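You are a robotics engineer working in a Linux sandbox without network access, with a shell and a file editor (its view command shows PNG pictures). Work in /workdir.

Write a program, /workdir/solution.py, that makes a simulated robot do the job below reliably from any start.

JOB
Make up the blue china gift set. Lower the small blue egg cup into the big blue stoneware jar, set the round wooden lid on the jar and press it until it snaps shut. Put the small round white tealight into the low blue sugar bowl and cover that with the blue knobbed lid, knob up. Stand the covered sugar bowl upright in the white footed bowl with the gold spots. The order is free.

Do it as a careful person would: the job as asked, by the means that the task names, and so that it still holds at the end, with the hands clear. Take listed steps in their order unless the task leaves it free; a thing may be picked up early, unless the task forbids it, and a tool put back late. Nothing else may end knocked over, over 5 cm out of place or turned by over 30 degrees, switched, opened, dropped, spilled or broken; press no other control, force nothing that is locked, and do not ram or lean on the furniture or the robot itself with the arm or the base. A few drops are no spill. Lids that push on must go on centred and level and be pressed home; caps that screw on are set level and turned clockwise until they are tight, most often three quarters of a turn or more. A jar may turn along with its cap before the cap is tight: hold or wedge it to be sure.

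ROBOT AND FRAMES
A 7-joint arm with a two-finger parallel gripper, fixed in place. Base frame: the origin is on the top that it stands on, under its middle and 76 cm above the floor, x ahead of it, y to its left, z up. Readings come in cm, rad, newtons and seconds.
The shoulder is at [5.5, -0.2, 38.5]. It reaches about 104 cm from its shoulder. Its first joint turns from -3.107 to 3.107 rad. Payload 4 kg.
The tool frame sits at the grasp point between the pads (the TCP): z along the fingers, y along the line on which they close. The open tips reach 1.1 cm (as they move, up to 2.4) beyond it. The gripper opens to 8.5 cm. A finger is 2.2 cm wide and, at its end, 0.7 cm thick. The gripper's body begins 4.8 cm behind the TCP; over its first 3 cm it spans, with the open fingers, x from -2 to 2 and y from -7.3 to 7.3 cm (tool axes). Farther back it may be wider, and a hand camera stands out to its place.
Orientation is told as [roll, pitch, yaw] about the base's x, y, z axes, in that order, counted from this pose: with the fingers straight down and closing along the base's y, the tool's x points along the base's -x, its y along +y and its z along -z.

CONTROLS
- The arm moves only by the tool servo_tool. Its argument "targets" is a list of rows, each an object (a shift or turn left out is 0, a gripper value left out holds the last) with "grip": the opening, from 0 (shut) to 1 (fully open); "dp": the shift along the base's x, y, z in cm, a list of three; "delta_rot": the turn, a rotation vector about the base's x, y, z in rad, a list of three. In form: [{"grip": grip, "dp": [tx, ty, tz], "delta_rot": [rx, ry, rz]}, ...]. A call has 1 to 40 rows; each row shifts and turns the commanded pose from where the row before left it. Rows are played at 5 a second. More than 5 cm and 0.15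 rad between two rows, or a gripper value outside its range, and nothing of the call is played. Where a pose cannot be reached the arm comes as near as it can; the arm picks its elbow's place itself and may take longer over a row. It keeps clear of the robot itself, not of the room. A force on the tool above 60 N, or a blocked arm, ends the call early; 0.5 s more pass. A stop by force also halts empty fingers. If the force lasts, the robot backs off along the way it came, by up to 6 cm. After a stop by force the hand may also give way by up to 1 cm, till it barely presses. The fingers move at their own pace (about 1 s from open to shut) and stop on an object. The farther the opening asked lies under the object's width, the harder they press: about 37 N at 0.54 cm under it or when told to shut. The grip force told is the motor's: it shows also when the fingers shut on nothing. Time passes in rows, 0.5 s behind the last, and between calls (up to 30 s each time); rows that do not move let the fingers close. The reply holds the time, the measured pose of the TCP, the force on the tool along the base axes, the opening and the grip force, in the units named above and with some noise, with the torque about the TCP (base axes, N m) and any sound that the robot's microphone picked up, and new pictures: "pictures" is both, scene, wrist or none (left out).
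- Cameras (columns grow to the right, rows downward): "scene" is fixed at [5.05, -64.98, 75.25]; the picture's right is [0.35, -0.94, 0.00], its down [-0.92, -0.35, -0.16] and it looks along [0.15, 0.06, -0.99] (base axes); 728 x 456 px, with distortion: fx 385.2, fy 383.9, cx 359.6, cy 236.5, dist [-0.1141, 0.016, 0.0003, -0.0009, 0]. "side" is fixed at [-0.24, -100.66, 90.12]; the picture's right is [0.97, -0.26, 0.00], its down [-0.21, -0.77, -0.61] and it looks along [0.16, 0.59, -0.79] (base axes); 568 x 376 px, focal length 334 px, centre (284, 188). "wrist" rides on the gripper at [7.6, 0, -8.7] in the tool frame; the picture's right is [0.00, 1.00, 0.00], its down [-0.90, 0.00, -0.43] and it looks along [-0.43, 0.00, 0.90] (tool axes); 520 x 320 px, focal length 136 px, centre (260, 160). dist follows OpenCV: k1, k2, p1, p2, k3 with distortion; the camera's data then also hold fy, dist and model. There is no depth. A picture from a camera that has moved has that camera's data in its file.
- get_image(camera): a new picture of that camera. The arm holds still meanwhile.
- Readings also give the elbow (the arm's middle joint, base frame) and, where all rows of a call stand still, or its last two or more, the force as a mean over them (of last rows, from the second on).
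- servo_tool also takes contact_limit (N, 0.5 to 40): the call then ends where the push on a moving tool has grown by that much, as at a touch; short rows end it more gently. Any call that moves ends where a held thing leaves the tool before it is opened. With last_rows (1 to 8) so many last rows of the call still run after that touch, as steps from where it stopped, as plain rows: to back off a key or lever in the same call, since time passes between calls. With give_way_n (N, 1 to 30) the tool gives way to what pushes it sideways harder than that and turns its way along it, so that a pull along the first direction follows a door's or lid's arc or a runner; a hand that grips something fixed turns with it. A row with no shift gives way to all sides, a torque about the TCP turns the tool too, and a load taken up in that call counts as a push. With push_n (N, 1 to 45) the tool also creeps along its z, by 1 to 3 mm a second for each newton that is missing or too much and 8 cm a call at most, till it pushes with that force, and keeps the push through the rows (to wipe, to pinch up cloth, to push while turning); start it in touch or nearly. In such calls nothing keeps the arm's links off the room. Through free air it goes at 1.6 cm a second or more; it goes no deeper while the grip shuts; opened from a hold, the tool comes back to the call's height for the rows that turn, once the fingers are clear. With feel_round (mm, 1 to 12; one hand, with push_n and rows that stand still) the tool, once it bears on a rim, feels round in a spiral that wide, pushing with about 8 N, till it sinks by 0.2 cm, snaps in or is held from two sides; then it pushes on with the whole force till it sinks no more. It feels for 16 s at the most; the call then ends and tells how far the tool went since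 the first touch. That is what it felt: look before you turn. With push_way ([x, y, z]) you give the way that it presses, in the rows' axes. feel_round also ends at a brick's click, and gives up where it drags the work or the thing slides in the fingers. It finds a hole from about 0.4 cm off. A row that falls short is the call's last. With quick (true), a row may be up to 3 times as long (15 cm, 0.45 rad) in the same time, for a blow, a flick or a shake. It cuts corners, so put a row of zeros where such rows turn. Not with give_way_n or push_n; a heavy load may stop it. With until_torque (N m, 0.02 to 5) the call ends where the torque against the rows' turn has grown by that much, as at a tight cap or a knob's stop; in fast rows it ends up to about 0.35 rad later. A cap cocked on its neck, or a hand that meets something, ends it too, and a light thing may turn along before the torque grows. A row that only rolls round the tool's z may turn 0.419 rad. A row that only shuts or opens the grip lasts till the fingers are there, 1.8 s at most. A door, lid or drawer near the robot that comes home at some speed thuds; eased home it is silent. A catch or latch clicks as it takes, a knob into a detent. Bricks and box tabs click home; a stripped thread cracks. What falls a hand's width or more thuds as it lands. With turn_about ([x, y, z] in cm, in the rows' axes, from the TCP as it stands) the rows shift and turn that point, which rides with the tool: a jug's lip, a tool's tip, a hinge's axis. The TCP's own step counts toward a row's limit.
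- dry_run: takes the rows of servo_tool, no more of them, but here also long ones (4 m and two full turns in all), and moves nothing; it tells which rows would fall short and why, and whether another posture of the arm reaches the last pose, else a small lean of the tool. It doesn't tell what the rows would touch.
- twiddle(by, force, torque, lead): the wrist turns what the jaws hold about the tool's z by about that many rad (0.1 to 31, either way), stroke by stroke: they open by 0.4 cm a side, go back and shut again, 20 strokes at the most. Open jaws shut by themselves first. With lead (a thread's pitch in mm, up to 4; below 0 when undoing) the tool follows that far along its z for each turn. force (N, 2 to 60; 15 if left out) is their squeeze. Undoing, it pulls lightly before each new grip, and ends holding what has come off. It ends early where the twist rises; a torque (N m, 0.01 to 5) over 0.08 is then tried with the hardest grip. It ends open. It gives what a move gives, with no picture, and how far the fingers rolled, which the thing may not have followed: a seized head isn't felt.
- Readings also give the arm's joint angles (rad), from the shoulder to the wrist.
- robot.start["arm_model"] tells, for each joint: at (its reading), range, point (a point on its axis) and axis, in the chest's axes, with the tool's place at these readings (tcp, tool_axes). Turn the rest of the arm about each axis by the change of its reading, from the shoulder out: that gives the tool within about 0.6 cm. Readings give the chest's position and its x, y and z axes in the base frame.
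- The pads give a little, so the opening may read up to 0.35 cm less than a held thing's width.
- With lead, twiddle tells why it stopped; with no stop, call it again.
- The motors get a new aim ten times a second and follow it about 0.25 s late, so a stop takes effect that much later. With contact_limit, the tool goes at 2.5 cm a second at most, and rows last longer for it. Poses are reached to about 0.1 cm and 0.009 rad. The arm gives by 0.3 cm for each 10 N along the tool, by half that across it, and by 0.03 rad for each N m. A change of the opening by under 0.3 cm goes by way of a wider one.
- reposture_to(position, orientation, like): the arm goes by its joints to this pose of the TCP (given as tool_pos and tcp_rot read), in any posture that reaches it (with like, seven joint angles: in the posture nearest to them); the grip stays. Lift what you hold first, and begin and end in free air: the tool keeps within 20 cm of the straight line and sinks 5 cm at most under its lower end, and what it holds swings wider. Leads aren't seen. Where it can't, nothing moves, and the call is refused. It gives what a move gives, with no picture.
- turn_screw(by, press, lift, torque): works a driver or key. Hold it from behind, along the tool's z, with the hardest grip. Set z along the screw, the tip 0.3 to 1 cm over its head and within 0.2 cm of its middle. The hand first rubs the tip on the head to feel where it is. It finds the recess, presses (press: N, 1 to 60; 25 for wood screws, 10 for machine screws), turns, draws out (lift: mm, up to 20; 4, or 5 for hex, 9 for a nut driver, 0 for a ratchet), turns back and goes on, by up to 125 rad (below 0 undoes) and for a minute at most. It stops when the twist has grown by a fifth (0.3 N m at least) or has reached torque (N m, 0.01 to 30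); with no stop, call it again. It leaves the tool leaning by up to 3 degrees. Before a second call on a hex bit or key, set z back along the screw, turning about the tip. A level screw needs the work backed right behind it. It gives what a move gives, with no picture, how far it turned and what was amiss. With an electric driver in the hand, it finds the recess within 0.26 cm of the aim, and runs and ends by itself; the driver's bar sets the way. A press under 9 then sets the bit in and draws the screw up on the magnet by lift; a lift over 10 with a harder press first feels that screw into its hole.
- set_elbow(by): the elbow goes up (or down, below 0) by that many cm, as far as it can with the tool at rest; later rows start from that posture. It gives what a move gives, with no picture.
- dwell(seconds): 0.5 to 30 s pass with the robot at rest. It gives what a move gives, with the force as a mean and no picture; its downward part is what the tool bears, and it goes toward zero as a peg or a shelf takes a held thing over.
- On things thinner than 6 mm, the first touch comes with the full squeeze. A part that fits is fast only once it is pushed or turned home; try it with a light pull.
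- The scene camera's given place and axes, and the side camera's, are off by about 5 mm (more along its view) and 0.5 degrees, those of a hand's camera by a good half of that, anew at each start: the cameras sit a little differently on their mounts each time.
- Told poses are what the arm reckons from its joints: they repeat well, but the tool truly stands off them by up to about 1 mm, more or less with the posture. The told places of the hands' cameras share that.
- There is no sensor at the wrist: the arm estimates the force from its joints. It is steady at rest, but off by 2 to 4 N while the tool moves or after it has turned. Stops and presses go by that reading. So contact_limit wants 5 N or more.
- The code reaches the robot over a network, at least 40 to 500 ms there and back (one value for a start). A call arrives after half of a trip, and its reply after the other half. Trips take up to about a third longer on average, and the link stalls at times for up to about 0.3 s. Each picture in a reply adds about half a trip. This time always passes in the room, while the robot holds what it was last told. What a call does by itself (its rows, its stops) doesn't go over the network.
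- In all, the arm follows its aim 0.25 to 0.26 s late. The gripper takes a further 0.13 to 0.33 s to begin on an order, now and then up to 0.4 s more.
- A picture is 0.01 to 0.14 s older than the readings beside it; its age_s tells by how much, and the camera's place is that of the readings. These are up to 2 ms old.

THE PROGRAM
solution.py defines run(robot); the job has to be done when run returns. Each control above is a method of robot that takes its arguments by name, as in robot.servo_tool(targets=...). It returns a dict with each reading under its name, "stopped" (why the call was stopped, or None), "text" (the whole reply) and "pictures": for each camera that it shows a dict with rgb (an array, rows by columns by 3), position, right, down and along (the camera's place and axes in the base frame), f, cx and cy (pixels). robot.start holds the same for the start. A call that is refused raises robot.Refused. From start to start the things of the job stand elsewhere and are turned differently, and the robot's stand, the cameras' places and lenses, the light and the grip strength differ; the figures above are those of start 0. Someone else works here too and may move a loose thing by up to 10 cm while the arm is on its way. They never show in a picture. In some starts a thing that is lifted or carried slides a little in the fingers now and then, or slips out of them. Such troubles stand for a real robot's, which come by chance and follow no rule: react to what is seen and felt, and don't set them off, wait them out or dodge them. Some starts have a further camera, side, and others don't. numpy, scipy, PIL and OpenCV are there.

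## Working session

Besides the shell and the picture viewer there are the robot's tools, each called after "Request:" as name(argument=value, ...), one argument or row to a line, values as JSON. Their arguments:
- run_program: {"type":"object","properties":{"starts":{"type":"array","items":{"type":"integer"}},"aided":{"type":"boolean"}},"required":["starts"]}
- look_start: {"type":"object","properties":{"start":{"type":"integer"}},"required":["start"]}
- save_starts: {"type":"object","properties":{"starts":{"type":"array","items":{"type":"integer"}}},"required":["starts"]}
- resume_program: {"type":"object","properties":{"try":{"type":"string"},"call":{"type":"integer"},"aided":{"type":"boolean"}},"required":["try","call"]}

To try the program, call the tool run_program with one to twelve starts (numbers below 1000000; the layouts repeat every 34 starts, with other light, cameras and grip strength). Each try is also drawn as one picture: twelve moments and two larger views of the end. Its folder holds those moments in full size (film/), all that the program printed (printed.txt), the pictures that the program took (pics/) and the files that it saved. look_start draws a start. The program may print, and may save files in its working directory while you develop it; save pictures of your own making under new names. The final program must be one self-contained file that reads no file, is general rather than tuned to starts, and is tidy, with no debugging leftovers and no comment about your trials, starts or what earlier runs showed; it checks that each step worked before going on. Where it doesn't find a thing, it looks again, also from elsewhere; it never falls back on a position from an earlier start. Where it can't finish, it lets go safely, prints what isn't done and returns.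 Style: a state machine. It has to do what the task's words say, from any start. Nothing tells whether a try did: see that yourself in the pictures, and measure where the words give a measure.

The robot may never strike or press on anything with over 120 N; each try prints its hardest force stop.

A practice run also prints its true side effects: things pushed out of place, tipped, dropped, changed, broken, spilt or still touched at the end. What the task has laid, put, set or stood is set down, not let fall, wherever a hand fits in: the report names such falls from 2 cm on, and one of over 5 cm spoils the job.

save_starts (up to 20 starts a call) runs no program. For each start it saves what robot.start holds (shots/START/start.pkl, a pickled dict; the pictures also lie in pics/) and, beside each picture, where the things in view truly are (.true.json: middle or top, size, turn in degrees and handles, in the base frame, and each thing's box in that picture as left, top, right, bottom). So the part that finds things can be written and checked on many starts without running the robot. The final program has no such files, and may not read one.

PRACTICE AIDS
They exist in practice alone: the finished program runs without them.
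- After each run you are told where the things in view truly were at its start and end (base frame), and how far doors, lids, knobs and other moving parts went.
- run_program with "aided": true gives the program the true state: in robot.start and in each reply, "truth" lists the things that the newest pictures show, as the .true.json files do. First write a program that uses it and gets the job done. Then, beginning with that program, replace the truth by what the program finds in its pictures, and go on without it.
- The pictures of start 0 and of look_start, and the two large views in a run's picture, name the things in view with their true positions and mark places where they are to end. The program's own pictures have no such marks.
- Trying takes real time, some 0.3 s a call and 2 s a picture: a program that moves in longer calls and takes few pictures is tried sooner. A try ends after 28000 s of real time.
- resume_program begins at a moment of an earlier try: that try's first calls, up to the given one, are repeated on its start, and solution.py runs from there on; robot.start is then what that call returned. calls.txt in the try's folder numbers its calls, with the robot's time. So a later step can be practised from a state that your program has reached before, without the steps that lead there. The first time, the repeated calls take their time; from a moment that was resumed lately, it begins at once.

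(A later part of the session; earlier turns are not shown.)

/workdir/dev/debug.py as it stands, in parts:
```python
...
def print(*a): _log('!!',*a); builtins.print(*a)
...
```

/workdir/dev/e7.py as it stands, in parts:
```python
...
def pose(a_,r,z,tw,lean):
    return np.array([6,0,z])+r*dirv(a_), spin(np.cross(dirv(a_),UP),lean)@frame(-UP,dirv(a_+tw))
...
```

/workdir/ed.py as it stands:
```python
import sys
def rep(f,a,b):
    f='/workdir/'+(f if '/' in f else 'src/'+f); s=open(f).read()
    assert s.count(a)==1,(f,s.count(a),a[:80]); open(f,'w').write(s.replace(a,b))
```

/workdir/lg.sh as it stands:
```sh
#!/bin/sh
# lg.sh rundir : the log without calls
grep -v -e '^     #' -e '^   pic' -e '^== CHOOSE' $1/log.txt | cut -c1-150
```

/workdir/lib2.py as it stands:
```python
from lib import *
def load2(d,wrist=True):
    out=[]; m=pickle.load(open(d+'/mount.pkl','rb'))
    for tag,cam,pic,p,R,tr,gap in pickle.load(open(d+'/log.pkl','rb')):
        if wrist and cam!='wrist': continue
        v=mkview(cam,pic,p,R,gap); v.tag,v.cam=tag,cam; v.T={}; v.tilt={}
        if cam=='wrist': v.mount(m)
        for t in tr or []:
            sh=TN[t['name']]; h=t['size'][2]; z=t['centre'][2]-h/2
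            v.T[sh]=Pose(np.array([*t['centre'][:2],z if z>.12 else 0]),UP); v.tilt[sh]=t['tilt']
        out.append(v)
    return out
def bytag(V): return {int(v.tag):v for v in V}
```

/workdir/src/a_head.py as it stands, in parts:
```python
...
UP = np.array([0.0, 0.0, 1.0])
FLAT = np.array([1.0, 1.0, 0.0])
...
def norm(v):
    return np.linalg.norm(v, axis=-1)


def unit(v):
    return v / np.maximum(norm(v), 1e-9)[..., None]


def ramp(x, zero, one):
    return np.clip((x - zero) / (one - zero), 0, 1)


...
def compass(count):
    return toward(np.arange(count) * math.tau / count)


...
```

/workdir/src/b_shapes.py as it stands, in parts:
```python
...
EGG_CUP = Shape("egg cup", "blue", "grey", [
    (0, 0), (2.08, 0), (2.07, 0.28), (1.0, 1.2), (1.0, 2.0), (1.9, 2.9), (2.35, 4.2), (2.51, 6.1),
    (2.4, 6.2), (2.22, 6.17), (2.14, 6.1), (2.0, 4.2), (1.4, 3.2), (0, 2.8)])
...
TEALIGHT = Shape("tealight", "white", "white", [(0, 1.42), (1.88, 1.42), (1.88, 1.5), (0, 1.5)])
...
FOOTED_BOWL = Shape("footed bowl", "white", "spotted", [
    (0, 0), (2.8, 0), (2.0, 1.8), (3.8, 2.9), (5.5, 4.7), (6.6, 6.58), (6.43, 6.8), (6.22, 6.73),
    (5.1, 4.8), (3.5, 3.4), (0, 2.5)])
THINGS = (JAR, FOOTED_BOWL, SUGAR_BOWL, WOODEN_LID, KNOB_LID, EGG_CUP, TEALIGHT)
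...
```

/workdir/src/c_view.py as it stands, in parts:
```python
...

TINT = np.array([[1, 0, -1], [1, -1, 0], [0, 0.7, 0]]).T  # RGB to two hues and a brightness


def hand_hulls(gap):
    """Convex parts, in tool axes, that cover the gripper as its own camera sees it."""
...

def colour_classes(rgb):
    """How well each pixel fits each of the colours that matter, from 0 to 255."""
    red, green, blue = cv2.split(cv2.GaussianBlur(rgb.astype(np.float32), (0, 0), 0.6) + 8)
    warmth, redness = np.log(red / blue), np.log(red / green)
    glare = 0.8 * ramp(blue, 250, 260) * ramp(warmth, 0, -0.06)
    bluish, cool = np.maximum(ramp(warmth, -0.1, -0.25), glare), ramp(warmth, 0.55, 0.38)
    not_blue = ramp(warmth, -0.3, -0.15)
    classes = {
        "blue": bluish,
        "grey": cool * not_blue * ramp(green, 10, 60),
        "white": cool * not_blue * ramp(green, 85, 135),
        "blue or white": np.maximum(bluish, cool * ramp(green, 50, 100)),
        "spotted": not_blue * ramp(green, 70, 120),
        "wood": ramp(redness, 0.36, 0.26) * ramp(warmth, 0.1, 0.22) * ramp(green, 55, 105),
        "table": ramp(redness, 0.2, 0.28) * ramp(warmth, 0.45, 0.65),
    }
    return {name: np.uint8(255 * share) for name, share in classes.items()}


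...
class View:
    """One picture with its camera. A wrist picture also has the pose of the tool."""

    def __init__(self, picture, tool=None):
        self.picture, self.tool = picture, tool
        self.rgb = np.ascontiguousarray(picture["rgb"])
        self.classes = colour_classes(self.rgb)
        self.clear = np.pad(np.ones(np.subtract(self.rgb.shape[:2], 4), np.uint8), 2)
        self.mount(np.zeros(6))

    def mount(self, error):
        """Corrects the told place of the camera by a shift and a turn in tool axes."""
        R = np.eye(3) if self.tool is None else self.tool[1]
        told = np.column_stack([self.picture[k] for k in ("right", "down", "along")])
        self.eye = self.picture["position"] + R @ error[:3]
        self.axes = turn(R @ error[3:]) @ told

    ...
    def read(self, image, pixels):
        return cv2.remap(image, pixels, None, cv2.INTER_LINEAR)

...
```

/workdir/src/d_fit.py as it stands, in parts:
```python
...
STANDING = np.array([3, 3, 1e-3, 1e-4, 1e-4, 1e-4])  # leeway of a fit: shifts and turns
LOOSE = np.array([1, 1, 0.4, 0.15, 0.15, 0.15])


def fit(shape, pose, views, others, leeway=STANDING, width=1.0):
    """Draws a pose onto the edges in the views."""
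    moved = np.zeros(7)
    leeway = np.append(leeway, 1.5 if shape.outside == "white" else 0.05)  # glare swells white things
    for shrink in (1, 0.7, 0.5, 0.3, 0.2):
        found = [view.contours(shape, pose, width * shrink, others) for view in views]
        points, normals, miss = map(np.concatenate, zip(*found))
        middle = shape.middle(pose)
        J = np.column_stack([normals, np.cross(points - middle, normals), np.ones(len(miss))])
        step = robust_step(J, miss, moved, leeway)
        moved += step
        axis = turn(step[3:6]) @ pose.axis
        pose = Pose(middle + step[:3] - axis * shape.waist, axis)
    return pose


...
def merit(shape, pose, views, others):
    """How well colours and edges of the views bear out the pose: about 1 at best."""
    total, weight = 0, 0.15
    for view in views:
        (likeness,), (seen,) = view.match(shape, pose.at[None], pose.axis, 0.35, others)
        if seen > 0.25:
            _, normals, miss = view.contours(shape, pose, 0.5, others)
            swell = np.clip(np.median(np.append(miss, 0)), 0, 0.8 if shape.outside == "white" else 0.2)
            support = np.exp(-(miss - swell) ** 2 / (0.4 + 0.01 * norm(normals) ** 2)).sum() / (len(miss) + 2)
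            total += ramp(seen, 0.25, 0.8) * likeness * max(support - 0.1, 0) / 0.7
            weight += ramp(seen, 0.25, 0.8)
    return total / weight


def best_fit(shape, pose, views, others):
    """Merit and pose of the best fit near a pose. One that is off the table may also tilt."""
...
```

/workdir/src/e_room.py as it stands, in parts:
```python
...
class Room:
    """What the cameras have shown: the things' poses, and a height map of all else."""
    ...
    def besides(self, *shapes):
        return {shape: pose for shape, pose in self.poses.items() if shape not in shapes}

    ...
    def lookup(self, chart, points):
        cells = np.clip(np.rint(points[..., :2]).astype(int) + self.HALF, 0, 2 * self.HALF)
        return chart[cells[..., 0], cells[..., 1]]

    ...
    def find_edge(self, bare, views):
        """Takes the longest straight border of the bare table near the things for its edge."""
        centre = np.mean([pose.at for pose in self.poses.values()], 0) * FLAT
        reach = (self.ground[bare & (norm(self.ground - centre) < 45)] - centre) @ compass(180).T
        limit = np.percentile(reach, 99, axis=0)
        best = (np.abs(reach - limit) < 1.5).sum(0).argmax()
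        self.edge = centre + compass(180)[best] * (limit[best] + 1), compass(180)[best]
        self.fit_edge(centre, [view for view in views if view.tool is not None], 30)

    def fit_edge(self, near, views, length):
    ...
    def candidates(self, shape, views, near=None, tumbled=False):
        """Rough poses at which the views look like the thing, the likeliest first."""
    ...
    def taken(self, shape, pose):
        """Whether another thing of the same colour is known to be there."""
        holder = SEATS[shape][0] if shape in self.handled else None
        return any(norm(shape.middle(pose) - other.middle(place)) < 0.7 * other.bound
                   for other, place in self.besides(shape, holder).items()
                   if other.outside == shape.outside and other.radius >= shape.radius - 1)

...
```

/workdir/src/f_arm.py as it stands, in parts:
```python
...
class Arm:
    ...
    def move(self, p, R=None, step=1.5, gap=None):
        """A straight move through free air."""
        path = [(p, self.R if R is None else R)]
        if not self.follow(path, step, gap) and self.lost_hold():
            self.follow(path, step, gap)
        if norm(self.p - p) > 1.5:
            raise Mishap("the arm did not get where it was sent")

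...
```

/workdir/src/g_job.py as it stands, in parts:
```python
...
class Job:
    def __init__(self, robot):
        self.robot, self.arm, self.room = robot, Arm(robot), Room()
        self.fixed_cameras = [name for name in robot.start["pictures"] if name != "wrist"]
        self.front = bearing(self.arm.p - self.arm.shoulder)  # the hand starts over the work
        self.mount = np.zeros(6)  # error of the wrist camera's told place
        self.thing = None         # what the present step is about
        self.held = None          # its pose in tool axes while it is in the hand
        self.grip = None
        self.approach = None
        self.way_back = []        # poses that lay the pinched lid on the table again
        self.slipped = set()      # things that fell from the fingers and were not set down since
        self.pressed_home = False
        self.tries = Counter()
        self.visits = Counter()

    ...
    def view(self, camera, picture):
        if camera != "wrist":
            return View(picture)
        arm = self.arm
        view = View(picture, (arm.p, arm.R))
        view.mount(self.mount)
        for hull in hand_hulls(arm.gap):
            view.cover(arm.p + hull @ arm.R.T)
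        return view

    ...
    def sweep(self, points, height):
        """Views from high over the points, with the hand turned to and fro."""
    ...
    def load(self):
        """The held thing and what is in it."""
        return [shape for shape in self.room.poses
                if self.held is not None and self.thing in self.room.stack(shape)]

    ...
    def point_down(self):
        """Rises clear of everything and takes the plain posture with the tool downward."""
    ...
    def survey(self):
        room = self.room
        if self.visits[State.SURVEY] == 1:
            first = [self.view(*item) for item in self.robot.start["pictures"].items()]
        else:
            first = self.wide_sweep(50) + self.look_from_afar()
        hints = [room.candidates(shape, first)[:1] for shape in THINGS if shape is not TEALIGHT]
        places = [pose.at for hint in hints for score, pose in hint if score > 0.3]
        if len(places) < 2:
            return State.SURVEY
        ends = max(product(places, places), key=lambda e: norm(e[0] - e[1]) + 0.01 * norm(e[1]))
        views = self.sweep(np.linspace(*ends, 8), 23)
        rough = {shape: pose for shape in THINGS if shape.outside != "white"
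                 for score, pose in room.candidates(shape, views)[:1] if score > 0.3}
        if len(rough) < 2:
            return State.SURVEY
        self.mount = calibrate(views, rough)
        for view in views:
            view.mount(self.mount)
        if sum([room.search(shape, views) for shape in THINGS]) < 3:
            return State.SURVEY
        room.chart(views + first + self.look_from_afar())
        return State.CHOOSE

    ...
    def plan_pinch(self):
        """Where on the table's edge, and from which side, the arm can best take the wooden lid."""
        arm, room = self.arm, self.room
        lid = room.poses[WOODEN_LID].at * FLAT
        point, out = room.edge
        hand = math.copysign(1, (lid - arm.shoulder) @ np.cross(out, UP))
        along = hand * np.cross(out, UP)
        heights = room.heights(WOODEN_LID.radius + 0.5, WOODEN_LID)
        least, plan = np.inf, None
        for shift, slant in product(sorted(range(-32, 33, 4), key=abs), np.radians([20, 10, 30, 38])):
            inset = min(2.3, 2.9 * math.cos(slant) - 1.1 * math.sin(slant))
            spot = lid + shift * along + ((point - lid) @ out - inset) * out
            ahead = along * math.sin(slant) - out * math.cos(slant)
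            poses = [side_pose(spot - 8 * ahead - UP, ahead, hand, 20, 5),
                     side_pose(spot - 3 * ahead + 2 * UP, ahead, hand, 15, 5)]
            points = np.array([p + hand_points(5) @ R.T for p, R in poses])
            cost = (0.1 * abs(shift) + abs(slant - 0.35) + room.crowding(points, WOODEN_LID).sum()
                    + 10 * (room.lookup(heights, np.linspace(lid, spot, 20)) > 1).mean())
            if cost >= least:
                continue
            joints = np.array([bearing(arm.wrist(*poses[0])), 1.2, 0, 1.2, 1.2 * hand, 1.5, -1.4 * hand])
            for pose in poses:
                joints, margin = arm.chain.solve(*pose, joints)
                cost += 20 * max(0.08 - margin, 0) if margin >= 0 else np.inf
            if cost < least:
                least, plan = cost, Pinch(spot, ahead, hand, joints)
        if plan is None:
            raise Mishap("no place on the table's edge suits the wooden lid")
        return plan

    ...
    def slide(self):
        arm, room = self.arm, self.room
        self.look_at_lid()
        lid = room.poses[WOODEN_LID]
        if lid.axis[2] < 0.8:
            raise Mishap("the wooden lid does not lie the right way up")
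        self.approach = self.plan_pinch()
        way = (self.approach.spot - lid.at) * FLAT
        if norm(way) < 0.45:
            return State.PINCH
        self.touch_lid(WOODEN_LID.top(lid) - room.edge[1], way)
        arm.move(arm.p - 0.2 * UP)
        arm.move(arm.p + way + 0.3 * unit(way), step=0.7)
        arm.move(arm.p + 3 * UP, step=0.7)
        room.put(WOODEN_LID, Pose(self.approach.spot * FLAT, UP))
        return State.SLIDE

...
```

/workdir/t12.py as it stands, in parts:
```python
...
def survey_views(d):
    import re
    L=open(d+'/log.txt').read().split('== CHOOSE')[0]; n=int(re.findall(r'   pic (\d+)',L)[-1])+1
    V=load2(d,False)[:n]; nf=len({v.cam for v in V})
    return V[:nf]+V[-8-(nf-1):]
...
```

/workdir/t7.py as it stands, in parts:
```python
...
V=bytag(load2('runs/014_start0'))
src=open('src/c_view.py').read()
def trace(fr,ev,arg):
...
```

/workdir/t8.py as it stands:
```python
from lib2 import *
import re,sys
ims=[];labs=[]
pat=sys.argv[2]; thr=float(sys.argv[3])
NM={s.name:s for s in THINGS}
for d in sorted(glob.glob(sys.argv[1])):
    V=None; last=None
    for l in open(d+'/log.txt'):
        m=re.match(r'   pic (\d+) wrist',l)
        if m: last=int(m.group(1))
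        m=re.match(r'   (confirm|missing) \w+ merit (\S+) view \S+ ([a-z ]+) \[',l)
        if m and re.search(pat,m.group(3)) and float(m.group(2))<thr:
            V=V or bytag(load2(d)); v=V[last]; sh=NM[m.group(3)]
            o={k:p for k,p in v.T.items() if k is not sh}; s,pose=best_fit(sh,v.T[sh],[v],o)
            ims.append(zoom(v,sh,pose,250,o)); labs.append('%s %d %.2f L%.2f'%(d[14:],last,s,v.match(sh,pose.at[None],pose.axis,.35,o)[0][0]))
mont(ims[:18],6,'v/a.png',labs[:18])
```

```bash
cd /workdir && cat > e_tmp.py <<'EOF'
from ed import rep
rep('c_view.py','''def colour_classes(rgb):
    """How well each pixel fits each of the colours that matter, from 0 to 255."""
    red, green, blue = cv2.split(cv2.GaussianBlur(rgb.astype(np.float32), (0, 0), 0.6) + 8)
    warmth, redness = np.log(red / blue), np.log(red / green)
    glare = 0.8 * ramp(blue, 250, 260) * ramp(warmth, 0, -0.06)
''','''def colour_gains(views):
    """The gains that give the table its usual colour in some views of one camera."""
    table = [view.rgb[(view.classes["table"] > 200) & (view.clear > 0)] for view in views]
    return np.clip((TABLE_COLOUR + 8) / (np.median(np.vstack([*table, TABLE_COLOUR]), 0) + 8), 0.6, 2.4)


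def colour_classes(rgb, gains):
    """How well each pixel fits each of the colours that matter, from 0 to 255."""
    raw = cv2.GaussianBlur(rgb.astype(np.float32), (0, 0), 0.6) + 8
    glare = 0.8 * ramp(raw[..., 2], 250, 260) * ramp(raw[..., 0] / raw[..., 2], 1, 0.94)
    red, green, blue = cv2.split(np.float32(np.minimum(raw * gains, 263 * gains.min())))
    warmth, redness = np.log(red / blue), np.log(red / green)
''')
rep('c_view.py','''ramp(redness, 0.36, 0.26)''','''ramp(redness, 0.37, 0.28)''')
rep('c_view.py','''  # RGB to two hues and a brightness
''','''  # RGB to two hues and a brightness
TABLE_COLOUR = np.array([116, 70, 40.5])
NEUTRAL = np.ones(3)
''')
rep('c_view.py','''    def __init__(self, picture, tool=None):''','''    def __init__(self, picture, tool=None, gains=NEUTRAL):''')
rep('c_view.py','''        self.classes = colour_classes(self.rgb)
''','')
rep('c_view.py','''        self.mount(np.zeros(6))

''','''        self.balance(gains)
        self.mount(np.zeros(6))

    def balance(self, gains):
        self.classes = colour_classes(self.rgb, gains)

''')
rep('g_job.py','''            return View(picture)
        arm = self.arm
        view = View(picture, (arm.p, arm.R))
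''','''            view = View(picture)
            view.balance(colour_gains([view]))
            return view
        arm = self.arm
        view = View(picture, (arm.p, arm.R), self.gains)
''')
rep('g_job.py','''        self.thing = None         # what''','''        self.gains = NEUTRAL      # its colour balance
        self.thing = None         # what''')
rep('g_job.py','''        views = self.sweep(np.linspace(*ends, 8), 23)
''','''        views = self.sweep(np.linspace(*ends, 8), 23)
        self.gains = colour_gains(views)
        for view in views + first:
            if view.tool is not None:
                view.balance(self.gains)
''')
old=open('src/e_room.py').read()
a=old.index('        centre = np.mean([pose.at for pose in self.poses.values()], 0) * FLAT'); b=old.index('        self.fit_edge(centre')
rep('e_room.py',old[a:b],'''        places = np.array([pose.at for pose in self.poses.values()]) * FLAT
        centre, most = places.mean(0), -np.inf
        cells = self.ground[bare & (norm(self.ground - centre) < 45)] - centre
        for out in compass(180):
            limits = ((places - centre) @ out).max() + np.arange(0.5, 25)
            inner, at, outer = np.searchsorted(np.sort(cells @ out), [limits - 4, limits, limits + 8])
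            clean = at - inner - 2 * (outer - at)
            if clean.max() > most:
                most, self.edge = clean.max(), (centre + out * (limits[clean.argmax()] + 0.5), out)
''')
rep('d_fit.py','''            swell = np.clip(np.median(np.append(miss, 0)), 0, 0.8 if shape.outside == "white" else 0.2)
''','''            swell = np.clip(np.median(np.append(miss, 0)), *SWELL.get(shape, (0, 0.2)))
''')
rep('d_fit.py','''LOOSE = np.array([1, 1, 0.4, 0.15, 0.15, 0.15])
''','''LOOSE = np.array([1, 1, 0.4, 0.15, 0.15, 0.15])
# By how many pixels an outline may be off: glare swells white things, and in the shade
# only the gleam on the egg cup's rim shows.
SWELL = {TEALIGHT: (0, 0.8), FOOTED_BOWL: (0, 0.8), EGG_CUP: (-0.8, 0.2)}
''')
rep('d_fit.py','''    leeway = np.append(leeway, 1.5 if shape.outside == "white" else 0.05)  # glare swells white things
''','''    leeway = np.append(leeway, 1.5 if shape in SWELL else 0.05)
''')
EOF
python e_tmp.py; python - <<'EOF'
s=open('/workdir/lib2.py').read()
s=s.replace("    return out\ndef bytag","    g=colour_gains([v for v in out if v.cam=='wrist'][1:9])\n    for v in out: v.balance(g if v.cam=='wrist' else colour_gains([v]))\n    return out\ndef bytag")
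open('/workdir/lib2.py','w').write(s)
EOF
./mk.sh debug; python t12.py 'runs/018_*' 'runs/019_*' | sed 's/hue sd \[[^]]*\]//g'; cat t9.py | cut -c1-250; python t9.py 'runs/01[89]_*' | cut -c1-200
```

```text
10 edge -0.2 0.1deg ; 11 edge -0.2 0.1deg ; 12 edge -0.0 0.0deg ; 2 edge -0.0 0.1deg ; 4 edge -0.0 0.1deg ; 5 edge -0.0 0.1deg ; 6 edge -0.1 0.1deg ; 7 edge -0.0 0.2deg ; 8 edge -0.0 0.1deg ; 9 edge -0.2 0.1deg ; 13 edge -0.1 0.0deg ; 14 edge -0.1 0.1deg ; 15 edge -0.1 0.2deg ; 16 edge -0.2 0.3deg ; 17 edge -0.2 0.2deg ; 18 edge -0.0 0.2deg ; 19 edge -0.2 0.1deg ; 20 edge -0.1 0.2deg ; 21 edge -0.1 0.3deg ; 22 edge -0.0 0.2deg 
# replays the confirm/missing situations of aided runs: merit and error; and false hypotheses
from lib2 import *
import re,sys,collections
NM={s.name:s for s in THINGS}; S=collections.defaultdict(list)
for d in sorted(sum([glob.glob(a) for a in sys.argv[1:]],[])):
    V=bytag(load2(d)); pics=[]; state=None
    for l in open(d+'/log.txt'):
        m=re.match(r'== (\w+) (.*) cpu',l)
        if m: state,thing=m.groups(); pics=[]
        m=re.match(r'   pic (\d+) wrist',l)
        if m: pics.append(V[int(m.group(1))])
        m=re.match(r'   (confirm|missing) \w+ merit (\S+) view \S+ ([a-z ]+) \[',l)
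        if not m: continue
        sh=NM[m.group(3)]; vs=pics[-3:] if state in('CHECK','CENTRE') else pics[-1:]; T=vs[-1].T
        if sh not in T: continue
        o={k:p for k,p in T.items() if k is not sh}
        s,pose=best_fit(sh,Pose(T[sh].at+[.2,-.2,0],UP),vs,o)
        S[state,thing,m.group(1),sh.name,len(pics) if state=='CARRY' else 0].append((s,norm((sh.middle(pose)-sh.middle(T[sh]))[:2])))
        for r,(h,z) in SEATS.items():
            if h is sh and m.group(1)=='confirm' and r in T and norm(T[r].at[:2]-T[h].at[:2])>5:
                S['FALSE',state,thing,r.name,len(vs)].append((best_fit(r,Pose(T[h].at+z*UP,UP),vs,{k:p for k,p in T.items() if k is not r})[0],0))
for k in sorted(S):
    a=np.array(S[k]); print(k,len(a),'merit %.2f %.2f %.2f'%tuple(np.percentile(a[:,0],[0,50,100])),'err %.2f %.2f'%tuple(np.percentile(a[:,1],[50,100])))
('CARRY', 'egg cup', 'confirm', 'jar', 1) 20 merit 0.50 0.73 1.01 err 0.12 0.23
('CARRY', 'egg cup', 'missing', 'jar', 2) 10 merit 0.55 0.67 0.78 err 0.11 0.15
('CARRY', 'knobbed lid', 'confirm', 'footed bowl', 1) 21 merit 0.51 0.81 0.98 err 0.11 0.19
('CARRY', 'knobbed lid', 'confirm', 'knobbed lid', 1) 11 merit 0.45 0.55 0.66 err 0.13 0.35
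('CARRY', 'knobbed lid', 'confirm', 'knobbed lid', 2) 10 merit 0.46 0.55 0.61 err 0.18 0.29
('CARRY', 'knobbed lid', 'missing', 'footed bowl', 2) 10 merit 0.59 0.66 0.78 err 0.12 0.23
('CARRY', 'knobbed lid', 'missing', 'sugar bowl', 1) 10 merit 0.48 0.63 0.79 err 0.09 0.28
('CARRY', 'sugar bowl', 'confirm', 'footed bowl', 1) 20 merit 0.49 0.72 0.88 err 0.10 0.26
('CARRY', 'sugar bowl', 'confirm', 'sugar bowl', 1) 10 merit 0.59 0.68 0.86 err 0.10 0.22
('CARRY', 'sugar bowl', 'confirm', 'sugar bowl', 2) 10 merit 0.59 0.64 0.80 err 0.10 0.14
('CARRY', 'sugar bowl', 'missing', 'footed bowl', 2) 10 merit 0.49 0.77 0.87 err 0.09 0.21
('CARRY', 'tealight', 'confirm', 'footed bowl', 1) 2 merit 0.66 0.80 0.94 err 0.13 0.18
('CARRY', 'tealight', 'confirm', 'sugar bowl', 1) 18 merit 0.48 0.68 0.80 err 0.10 0.14
('CARRY', 'tealight', 'missing', 'footed bowl', 2) 1 merit 0.73 0.73 0.73 err 0.10 0.10
('CARRY', 'tealight', 'missing', 'sugar bowl', 1) 1 merit 0.79 0.79 0.79 err 0.17 0.17
('CARRY', 'tealight', 'missing', 'sugar bowl', 2) 9 merit 0.51 0.61 0.68 err 0.14 0.16
('CENTRE', 'wooden lid', 'confirm', 'wooden lid', 0) 34 merit 0.57 0.83 0.99 err 0.10 0.21
('CENTRE', 'wooden lid', 'missing', 'wooden lid', 0) 17 merit 0.56 0.75 0.84 err 0.10 0.20
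('CHECK', 'egg cup', 'confirm', 'egg cup', 0) 19 merit 0.48 0.56 0.71 err 0.15 0.61
('CHECK', 'egg cup', 'confirm', 'jar', 0) 19 merit 0.58 0.82 0.92 err 0.12 0.22
('CHECK', 'knobbed lid', 'confirm', 'knobbed lid', 0) 21 merit 0.66 0.71 0.81 err 0.12 0.21
('CHECK', 'sugar bowl', 'confirm', 'footed bowl', 0) 20 merit 0.65 0.87 0.97 err 0.13 0.24
('CHECK', 'sugar bowl', 'confirm', 'sugar bowl', 0) 20 merit 0.67 0.71 0.79 err 0.13 0.23
('CHECK', 'sugar bowl', 'confirm', 'tealight', 0) 18 merit 0.90 1.11 1.14 err 0.11 0.15
('CHECK', 'tealight', 'confirm', 'sugar bowl', 0) 20 merit 0.67 0.77 0.87 err 0.11 0.21
('CHECK', 'tealight', 'confirm', 'tealight', 0) 20 merit 0.52 0.70 1.14 err 0.10 0.19
('CHECK', 'wooden lid', 'confirm', 'wooden lid', 0) 17 merit 0.71 0.91 0.96 err 0.11 0.17
('FALSE', 'CARRY', 'egg cup', 'egg cup', 1) 10 merit 0.07 0.14 0.23 err 0.00 0.00
('FALSE', 'CARRY', 'egg cup', 'wooden lid', 1) 20 merit 0.00 0.00 0.01 err 0.00 0.00
('FALSE', 'CARRY', 'sugar bowl', 'knobbed lid', 1) 20 merit 0.24 0.40 0.55 err 0.00 0.00
('FALSE', 'CARRY', 'sugar bowl', 'sugar bowl', 1) 10 merit 0.06 0.09 0.15 err 0.00 0.00
('FALSE', 'CARRY', 'sugar bowl', 'tealight', 1) 2 merit 0.00 0.00 0.00 err 0.00 0.00
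('FALSE', 'CARRY', 'tealight', 'knobbed lid', 1) 18 merit 0.06 0.46 0.89 err 0.00 0.00
('FALSE', 'CARRY', 'tealight', 'tealight', 1) 9 merit 0.00 0.00 0.00 err 0.00 0.00
('FALSE', 'CHECK', 'egg cup', 'wooden lid', 3) 19 merit 0.00 0.00 0.02 err 0.00 0.00
('FALSE', 'CHECK', 'sugar bowl', 'knobbed lid', 3) 20 merit 0.24 0.33 0.63 err 0.00 0.00
('FALSE', 'CHECK', 'sugar bowl', 'tealight', 3) 2 merit 0.00 0.00 0.00 err 0.00 0.00
('FALSE', 'CHECK', 'tealight', 'knobbed lid', 3) 20 merit 0.28 0.35 0.42 err 0.00 0.00
('FALSE', 'GRASP', 'sugar bowl', 'knobbed lid', 1) 33 merit 0.31 0.43 0.77 err 0.00 0.00
('FALSE', 'GRASP', 'sugar bowl', 'tealight', 1) 3 merit 0.00 0.00 0.00 err 0.00 0.00
('GRASP', 'egg cup', 'confirm', 'egg cup', 0) 22 merit 0.37 0.69 0.85 err 0.12 0.22
('GRASP', 'egg cup', 'missing', 'egg cup', 0) 1 merit 0.03 0.03 0.03 err 0.37 0.37
('GRASP', 'knobbed lid', 'confirm', 'knobbed lid', 0) 37 merit 0.68 0.84 0.97 err 0.11 0.17
('GRASP', 'knobbed lid', 'missing', 'knobbed lid', 0) 1 merit 0.77 0.77 0.77 err 0.18 0.18
('GRASP', 'sugar bowl', 'confirm', 'sugar bowl', 0) 33 merit 0.65 0.79 0.88 err 0.11 0.21
('GRASP', 'tealight', 'confirm', 'tealight', 0) 26 merit 0.00 1.04 1.06 err 0.10 0.28
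('LAY', 'wooden lid', 'missing', 'jar', 0) 34 merit 0.60 0.71 0.84 err 0.15 0.47
('PINCH', 'wooden lid', 'missing', 'wooden lid', 0) 17 merit 0.40 0.59 0.69 err 0.11 0.22
('PRESS', 'wooden lid', 'missing', 'wooden lid', 0) 17 merit 0.42 0.81 1.01 err 0.11 0.36
('SLIDE', 'wooden lid', 'confirm', 'wooden lid', 0) 38 merit 0.76 0.98 1.06 err 0.10 0.19
('SLIDE', 'wooden lid', 'missing', 'wooden lid', 0) 20 merit 0.15 0.61 1.04 err 0.09 0.52
```

```bash
cd /workdir && grep -B4 -A3 '!! survey' runs/019_start17/log.txt | cut -c1-200; ./lg.sh runs/019_start17 | sed -n '/!! carry: the egg/,/== SLIDE/p' | cut -c1-150; python t8.py 'runs/01[89]_*' 'wooden|tealight' 0.3
```

```text
== SURVEY None cpu 0
     #1 servo 14  t 5.8 [27.9, 27.68, 27.47] F [0.7, -0.9, 0.0] gap 0.0  {'out of reach, approached as far as the arm can': 'row 11 (row 11: joint 1 at its end (1 is at the shoulder); short by 1.6 cm 
!! survey: the arm did not get where it was sent
== RECOVER None cpu 3
     #2 servo 1  t 6.6 [27.92, 27.69, 29.05] F [0.2, -0.3, -0.6] gap 0.0  
     #3 repos 0  t 12.9 [29.61, 29.79, 30.0] F [0.1, 1.4, 2.4] gap 0.0  
!! carry: the egg cup is not in the fingers
== RECOVER egg cup cpu 35
 = locate egg cup
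   follow_up unseen ['jar', 'footed bowl'] stale []
   search True merit 0.78 view 1.00 egg cup [22.72 21.04  2.31] tilt 86.8 | err [0.02 0.04 0.01] true tilt 86
   search True merit 0.92 view 1.00 egg cup [22.78 21.02  2.24] tilt 85.7 | err [ 0.08  0.02 -0.06] true tilt 86
== GRASP egg cup cpu 59
   plan [25.08 20.7   3.38] att [0.6  0.58 1.94] fallen
   missing False merit 0.77 view 1.00 egg cup [22.78 21.02  2.24] tilt 85.7 | err [ 0.08  0.02 -0.06] true tilt 86
   follow_up unseen [] stale []
== STAND egg cup cpu 59
 = locate egg cup
   follow_up unseen ['jar', 'footed bowl'] stale []
   search True merit 0.90 view 1.00 egg cup [22.9 21.9  3.1] tilt 0.0 | err [ 0.1 -0.   0. ] true tilt 0
== GRASP egg cup cpu 60
   plan [22.16 23.92  6.99] att [ 0.    0.   -0.63] 
   confirm True merit 0.70 view 0.88 egg cup [22.87 21.88  3.1 ] tilt 0.0 | err [ 0.07 -0.02  0.  ] true tilt 0
   follow_up unseen [] stale []
== CARRY egg cup cpu 61
   confirm True merit 0.80 view 0.75 jar [48.98  4.19  6.12] tilt 0.0 | err [ 0.08 -0.11  0.02] true tilt 0
== SET_DOWN egg cup cpu 61
== CHECK egg cup cpu 61
   follow_up unseen ['wooden lid', 'footed bowl'] stale []
   confirm True merit 0.86 view 1.00 jar [48.94  4.2   6.12] tilt 0.0 | err [ 0.04 -0.1   0.02] true tilt 0
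   confirm True merit 0.49 view 1.00 egg cup [48.01  2.24  3.47] tilt 1.9 | err [ 0.01 -0.06 -0.03] true tilt 0
   misfit [ 2.27 -0.03  1.91]
== SLIDE wooden lid cpu 61
```

View /workdir/v/a.png

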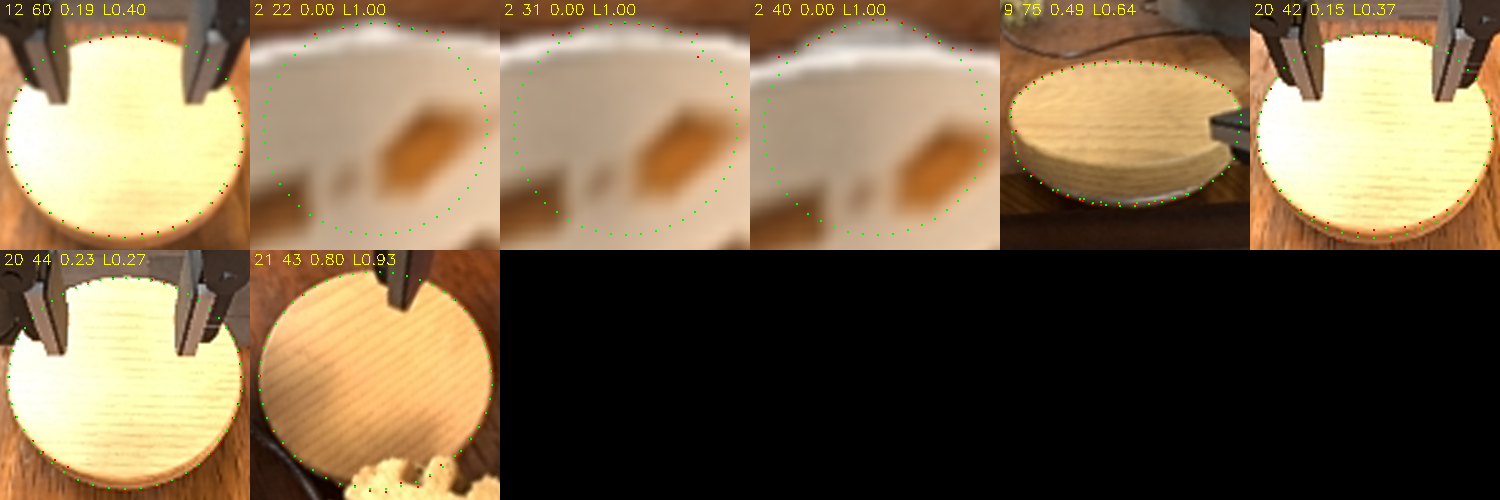

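```bash
cd /workdir && python - <<'EOF'
import pickle,glob,numpy as np
np.set_printoptions(precision=1,suppress=True)
J=[]
for f in sorted(glob.glob('shots/*/start.pkl')):
    d=pickle.load(open(f,'rb')); j=np.array(d['joint angles']); p=np.array(d['tool_pos']); b=np.arctan2(p[1],p[0]-6)
    if abs(j[0]-b)>.5 or j[1]<0 or abs(j[2])>.5 or j[3]<0 or abs(j[4])>.5 or j[5]<0: print(f[6:-10],p,j,np.array(d['tcp_rot']),list(d['pictures']))
    J.append([*p,b,*j])
J=np.array(J); print(J.min(0),J.max(0)); print(d['arm_model']['range'])
EOF
```

```text
10 [ 52.8 -12.7  34.3] [ 0.3  0.6  0.9  1.5 -0.5  1.3 -2.5] [ 0. -0. -0.] ['scene', 'wrist', 'side']
13 [ 45.1 -11.2  42.8] [ 0.4  0.3  1.   1.5 -0.3  1.4 -2.6] [-0.  0.  0.] ['scene', 'wrist', 'side']
14 [52.4 -0.4 38.8] [-0.7  0.7 -1.2  1.4  0.6  1.5  2.6] [0. 0. 0.] ['scene', 'wrist', 'side']
15 [45.2 10.6 43.5] [-0.5  0.4 -1.1  1.5  0.4  1.5  2.5] [ 0. -0.  0.] ['scene', 'wrist', 'side']
17 [42.2 -1.  38.8] [ 2.1 -0.7  1.4  1.8  0.7  1.5  2.4] [ 0. -0. -0.] ['scene', 'wrist', 'side']
21 [53.6  9.3 33.9] [-0.4  0.7 -1.   1.4  0.5  1.3  2.5] [ 0.  0. -0.] ['scene', 'wrist', 'side']
22 [51.3 18.1 43.5] [-0.   0.5 -0.7  1.2  0.3  1.5  2.5] [0. 0. 0.] ['scene', 'wrist', 'side']
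24 [46.   2.2 41.7] [-0.8  0.8 -1.7  1.5  0.8  1.7  2.3] [ 0. -0. -0.] ['scene', 'wrist', 'side']
26 [48.8 -4.5 39.2] [ 0.5  0.4  1.   1.6 -0.3  1.4 -2.7] [0. 0. 0.] ['scene', 'wrist', 'side']
28 [45.7  5.5 39.4] [-0.6  0.4 -1.1  1.6  0.4  1.4  2.6] [0. 0. 0.] ['scene', 'wrist', 'side']
29 [47.1 18.9 36.7] [-0.   0.5 -0.7  1.5  0.3  1.3  2.4] [ 0.  0. -0.] ['scene', 'wrist', 'side']
30 [54.1  5.1 34.6] [-0.4  0.6 -0.9  1.4  0.5  1.3  2.6] [0. 0. 0.] ['scene', 'wrist', 'side']
32 [45.8  0.6 35.2] [ 1.   0.7  1.6  1.8 -0.7  1.5 -2.4] [0. 0. 0.] ['scene', 'wrist', 'side']
38 [ 53.3 -10.8  35.7] [ 0.3  0.6  0.9  1.4 -0.4  1.3 -2.5] [ 0. -0.  0.] ['scene', 'wrist', 'side']
4 [46.  -0.  39.6] [-0.8  0.8 -1.7  1.6  0.8  1.7  2.3] [ 0. -0. -0.] ['scene', 'wrist', 'side']
6 [ 44.8 -10.3  40.6] [ 0.3  0.3  0.8  1.6 -0.2  1.3 -2.7] [0. 0. 0.] ['scene', 'wrist', 'side']
7 [53.7 -8.6 40.1] [ 0.3  0.5  0.7  1.3 -0.3  1.4 -2.7] [-0.  0. -0.] ['scene', 'wrist', 'side']
8 [49.5 19.9 43.2] [ 0.   0.5 -0.7  1.2  0.3  1.5  2.5] [0. 0. 0.] ['scene', 'wrist', 'side']
[-20.3 -43.5  33.5  -2.1  -2.1  -0.7  -1.7   1.2  -0.7   1.1  -2.9] [54.1 38.5 44.2  1.   2.1  0.8  1.6  1.8  0.8  1.7  2.6]
[[-3.05433, 3.05433], [-2.19911, 2.19911], [-3.05433, 3.05433], [0.03491, 2.53073], [-3.05433, 3.05433], [-2.04204, 2.04204], [-3.05433, 3.05433]]
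```

```bash
cd /workdir && cat > e_tmp.py <<'EOF'
from ed import rep
rep('c_view.py','''    red, green, blue = cv2.split(np.float32''','''    burnt = 0.85 * ramp(np.minimum(raw[..., 0], raw[..., 1]), 250, 258)
    red, green, blue = cv2.split(np.float32''')
rep('c_view.py','''ramp(redness, 0.37, 0.28) * ramp(warmth, 0.1, 0.22) * ramp''','''ramp(redness, 0.37, 0.28) * np.maximum(ramp(warmth, 0.1, 0.22), burnt) * ramp''')
rep('g_job.py','''            first = [self.view(*item) for item in self.robot.start["pictures"].items()]
''','''            first = [self.view(*item) for item in self.robot.start["pictures"].items()]
            self.point_down()
''')
rep('g_job.py','''                    + 10 * (room.lookup(heights, np.linspace(lid, spot, 20)) > 1).mean())''',
'''                    + 2 * norm(spot - lid) * (room.lookup(heights, np.linspace(lid, spot, 20)) > 1).mean())''')
rep('g_job.py','''        arm.move(arm.p + way + 0.3 * unit(way), step=0.7)
        arm.move(arm.p + 3 * UP, step=0.7)
''','''        arm.move(arm.p + way + 0.3 * unit(way), step=0.7)
        arm.move(arm.p + 3 * UP, step=0.7)
''')
EOF
python e_tmp.py; ./mk.sh debug; python t9.py 'runs/01[89]_*' | grep "wooden lid', [0-9]" | cut -c1-200
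cat > t14.py <<'EOF'
# offline survey search on recorded sweeps: true merit against the best false candidate
from lib2 import *
from t12 import survey_views
import sys
from multiprocessing import Pool
def one(d):
    V=[v for v in survey_views(d) if v.cam=='wrist'][-8:]; T={}
    for v in V: T.update(v.T)
    r=Room(); out=[]
    for sh in THINGS:
        F=[best_fit(sh,p,V,r.besides(sh)) for _,p in r.candidates(sh,V)]
        t=max([s for s,p in F if norm(p.at-T[sh].at)<1],default=0); f=max([s for s,p in F if norm(p.at-T[sh].at)>=1 and not r.taken(sh,p)],default=0)
        out.append((t,f)); r.poses[sh]=T[sh]
    return out
if __name__=='__main__':
    D=sorted(sum([glob.glob(a) for a in sys.argv[1:]],[])); R=np.array(Pool(8).map(one,D))
    for k,sh in enumerate(THINGS): print(sh.name,'true min %.2f (%s) med %.2f; false max %.2f (%s)'%(R[:,k,0].min(),D[R[:,k,0].argmin()][5:],np.median(R[:,k,0]),R[:,k,1].max(),D[R[:,k,1].argmax()][5:]))
EOF
python t14.py 'runs/01[89]_*'
```

```text
('CENTRE', 'wooden lid', 'confirm', 'wooden lid', 0) 34 merit 0.60 0.84 0.99 err 0.10 0.21
('CENTRE', 'wooden lid', 'missing', 'wooden lid', 0) 17 merit 0.60 0.76 0.84 err 0.10 0.20
('CHECK', 'wooden lid', 'confirm', 'wooden lid', 0) 17 merit 0.74 0.90 0.96 err 0.11 0.17
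('FALSE', 'CARRY', 'egg cup', 'wooden lid', 1) 20 merit 0.00 0.01 0.07 err 0.00 0.00
('FALSE', 'CHECK', 'egg cup', 'wooden lid', 3) 19 merit 0.00 0.01 0.07 err 0.00 0.00
('PINCH', 'wooden lid', 'missing', 'wooden lid', 0) 17 merit 0.40 0.59 0.69 err 0.11 0.22
('PRESS', 'wooden lid', 'missing', 'wooden lid', 0) 17 merit 0.49 0.81 1.01 err 0.11 0.36
('SLIDE', 'wooden lid', 'confirm', 'wooden lid', 0) 38 merit 0.80 0.99 1.06 err 0.10 0.19
('SLIDE', 'wooden lid', 'missing', 'wooden lid', 0) 20 merit 0.26 0.64 1.04 err 0.09 0.52
jar true min 0.51 (018_start12) med 0.70; false max 0.37 (019_start19)
footed bowl true min 0.53 (018_start7) med 0.92; false max 0.45 (019_start19)
sugar bowl true min 0.77 (019_start13) med 0.89; false max 0.20 (018_start4)
wooden lid true min 0.64 (019_start20) med 0.76; false max 0.25 (019_start19)
knobbed lid true min 0.65 (018_start12) med 0.85; false max 0.01 (018_start8)
egg cup true min 0.65 (018_start12) med 0.77; false max 0.25 (018_start10)
tealight true min 0.94 (018_start7) med 1.11; false max 0.52 (019_start16)
```

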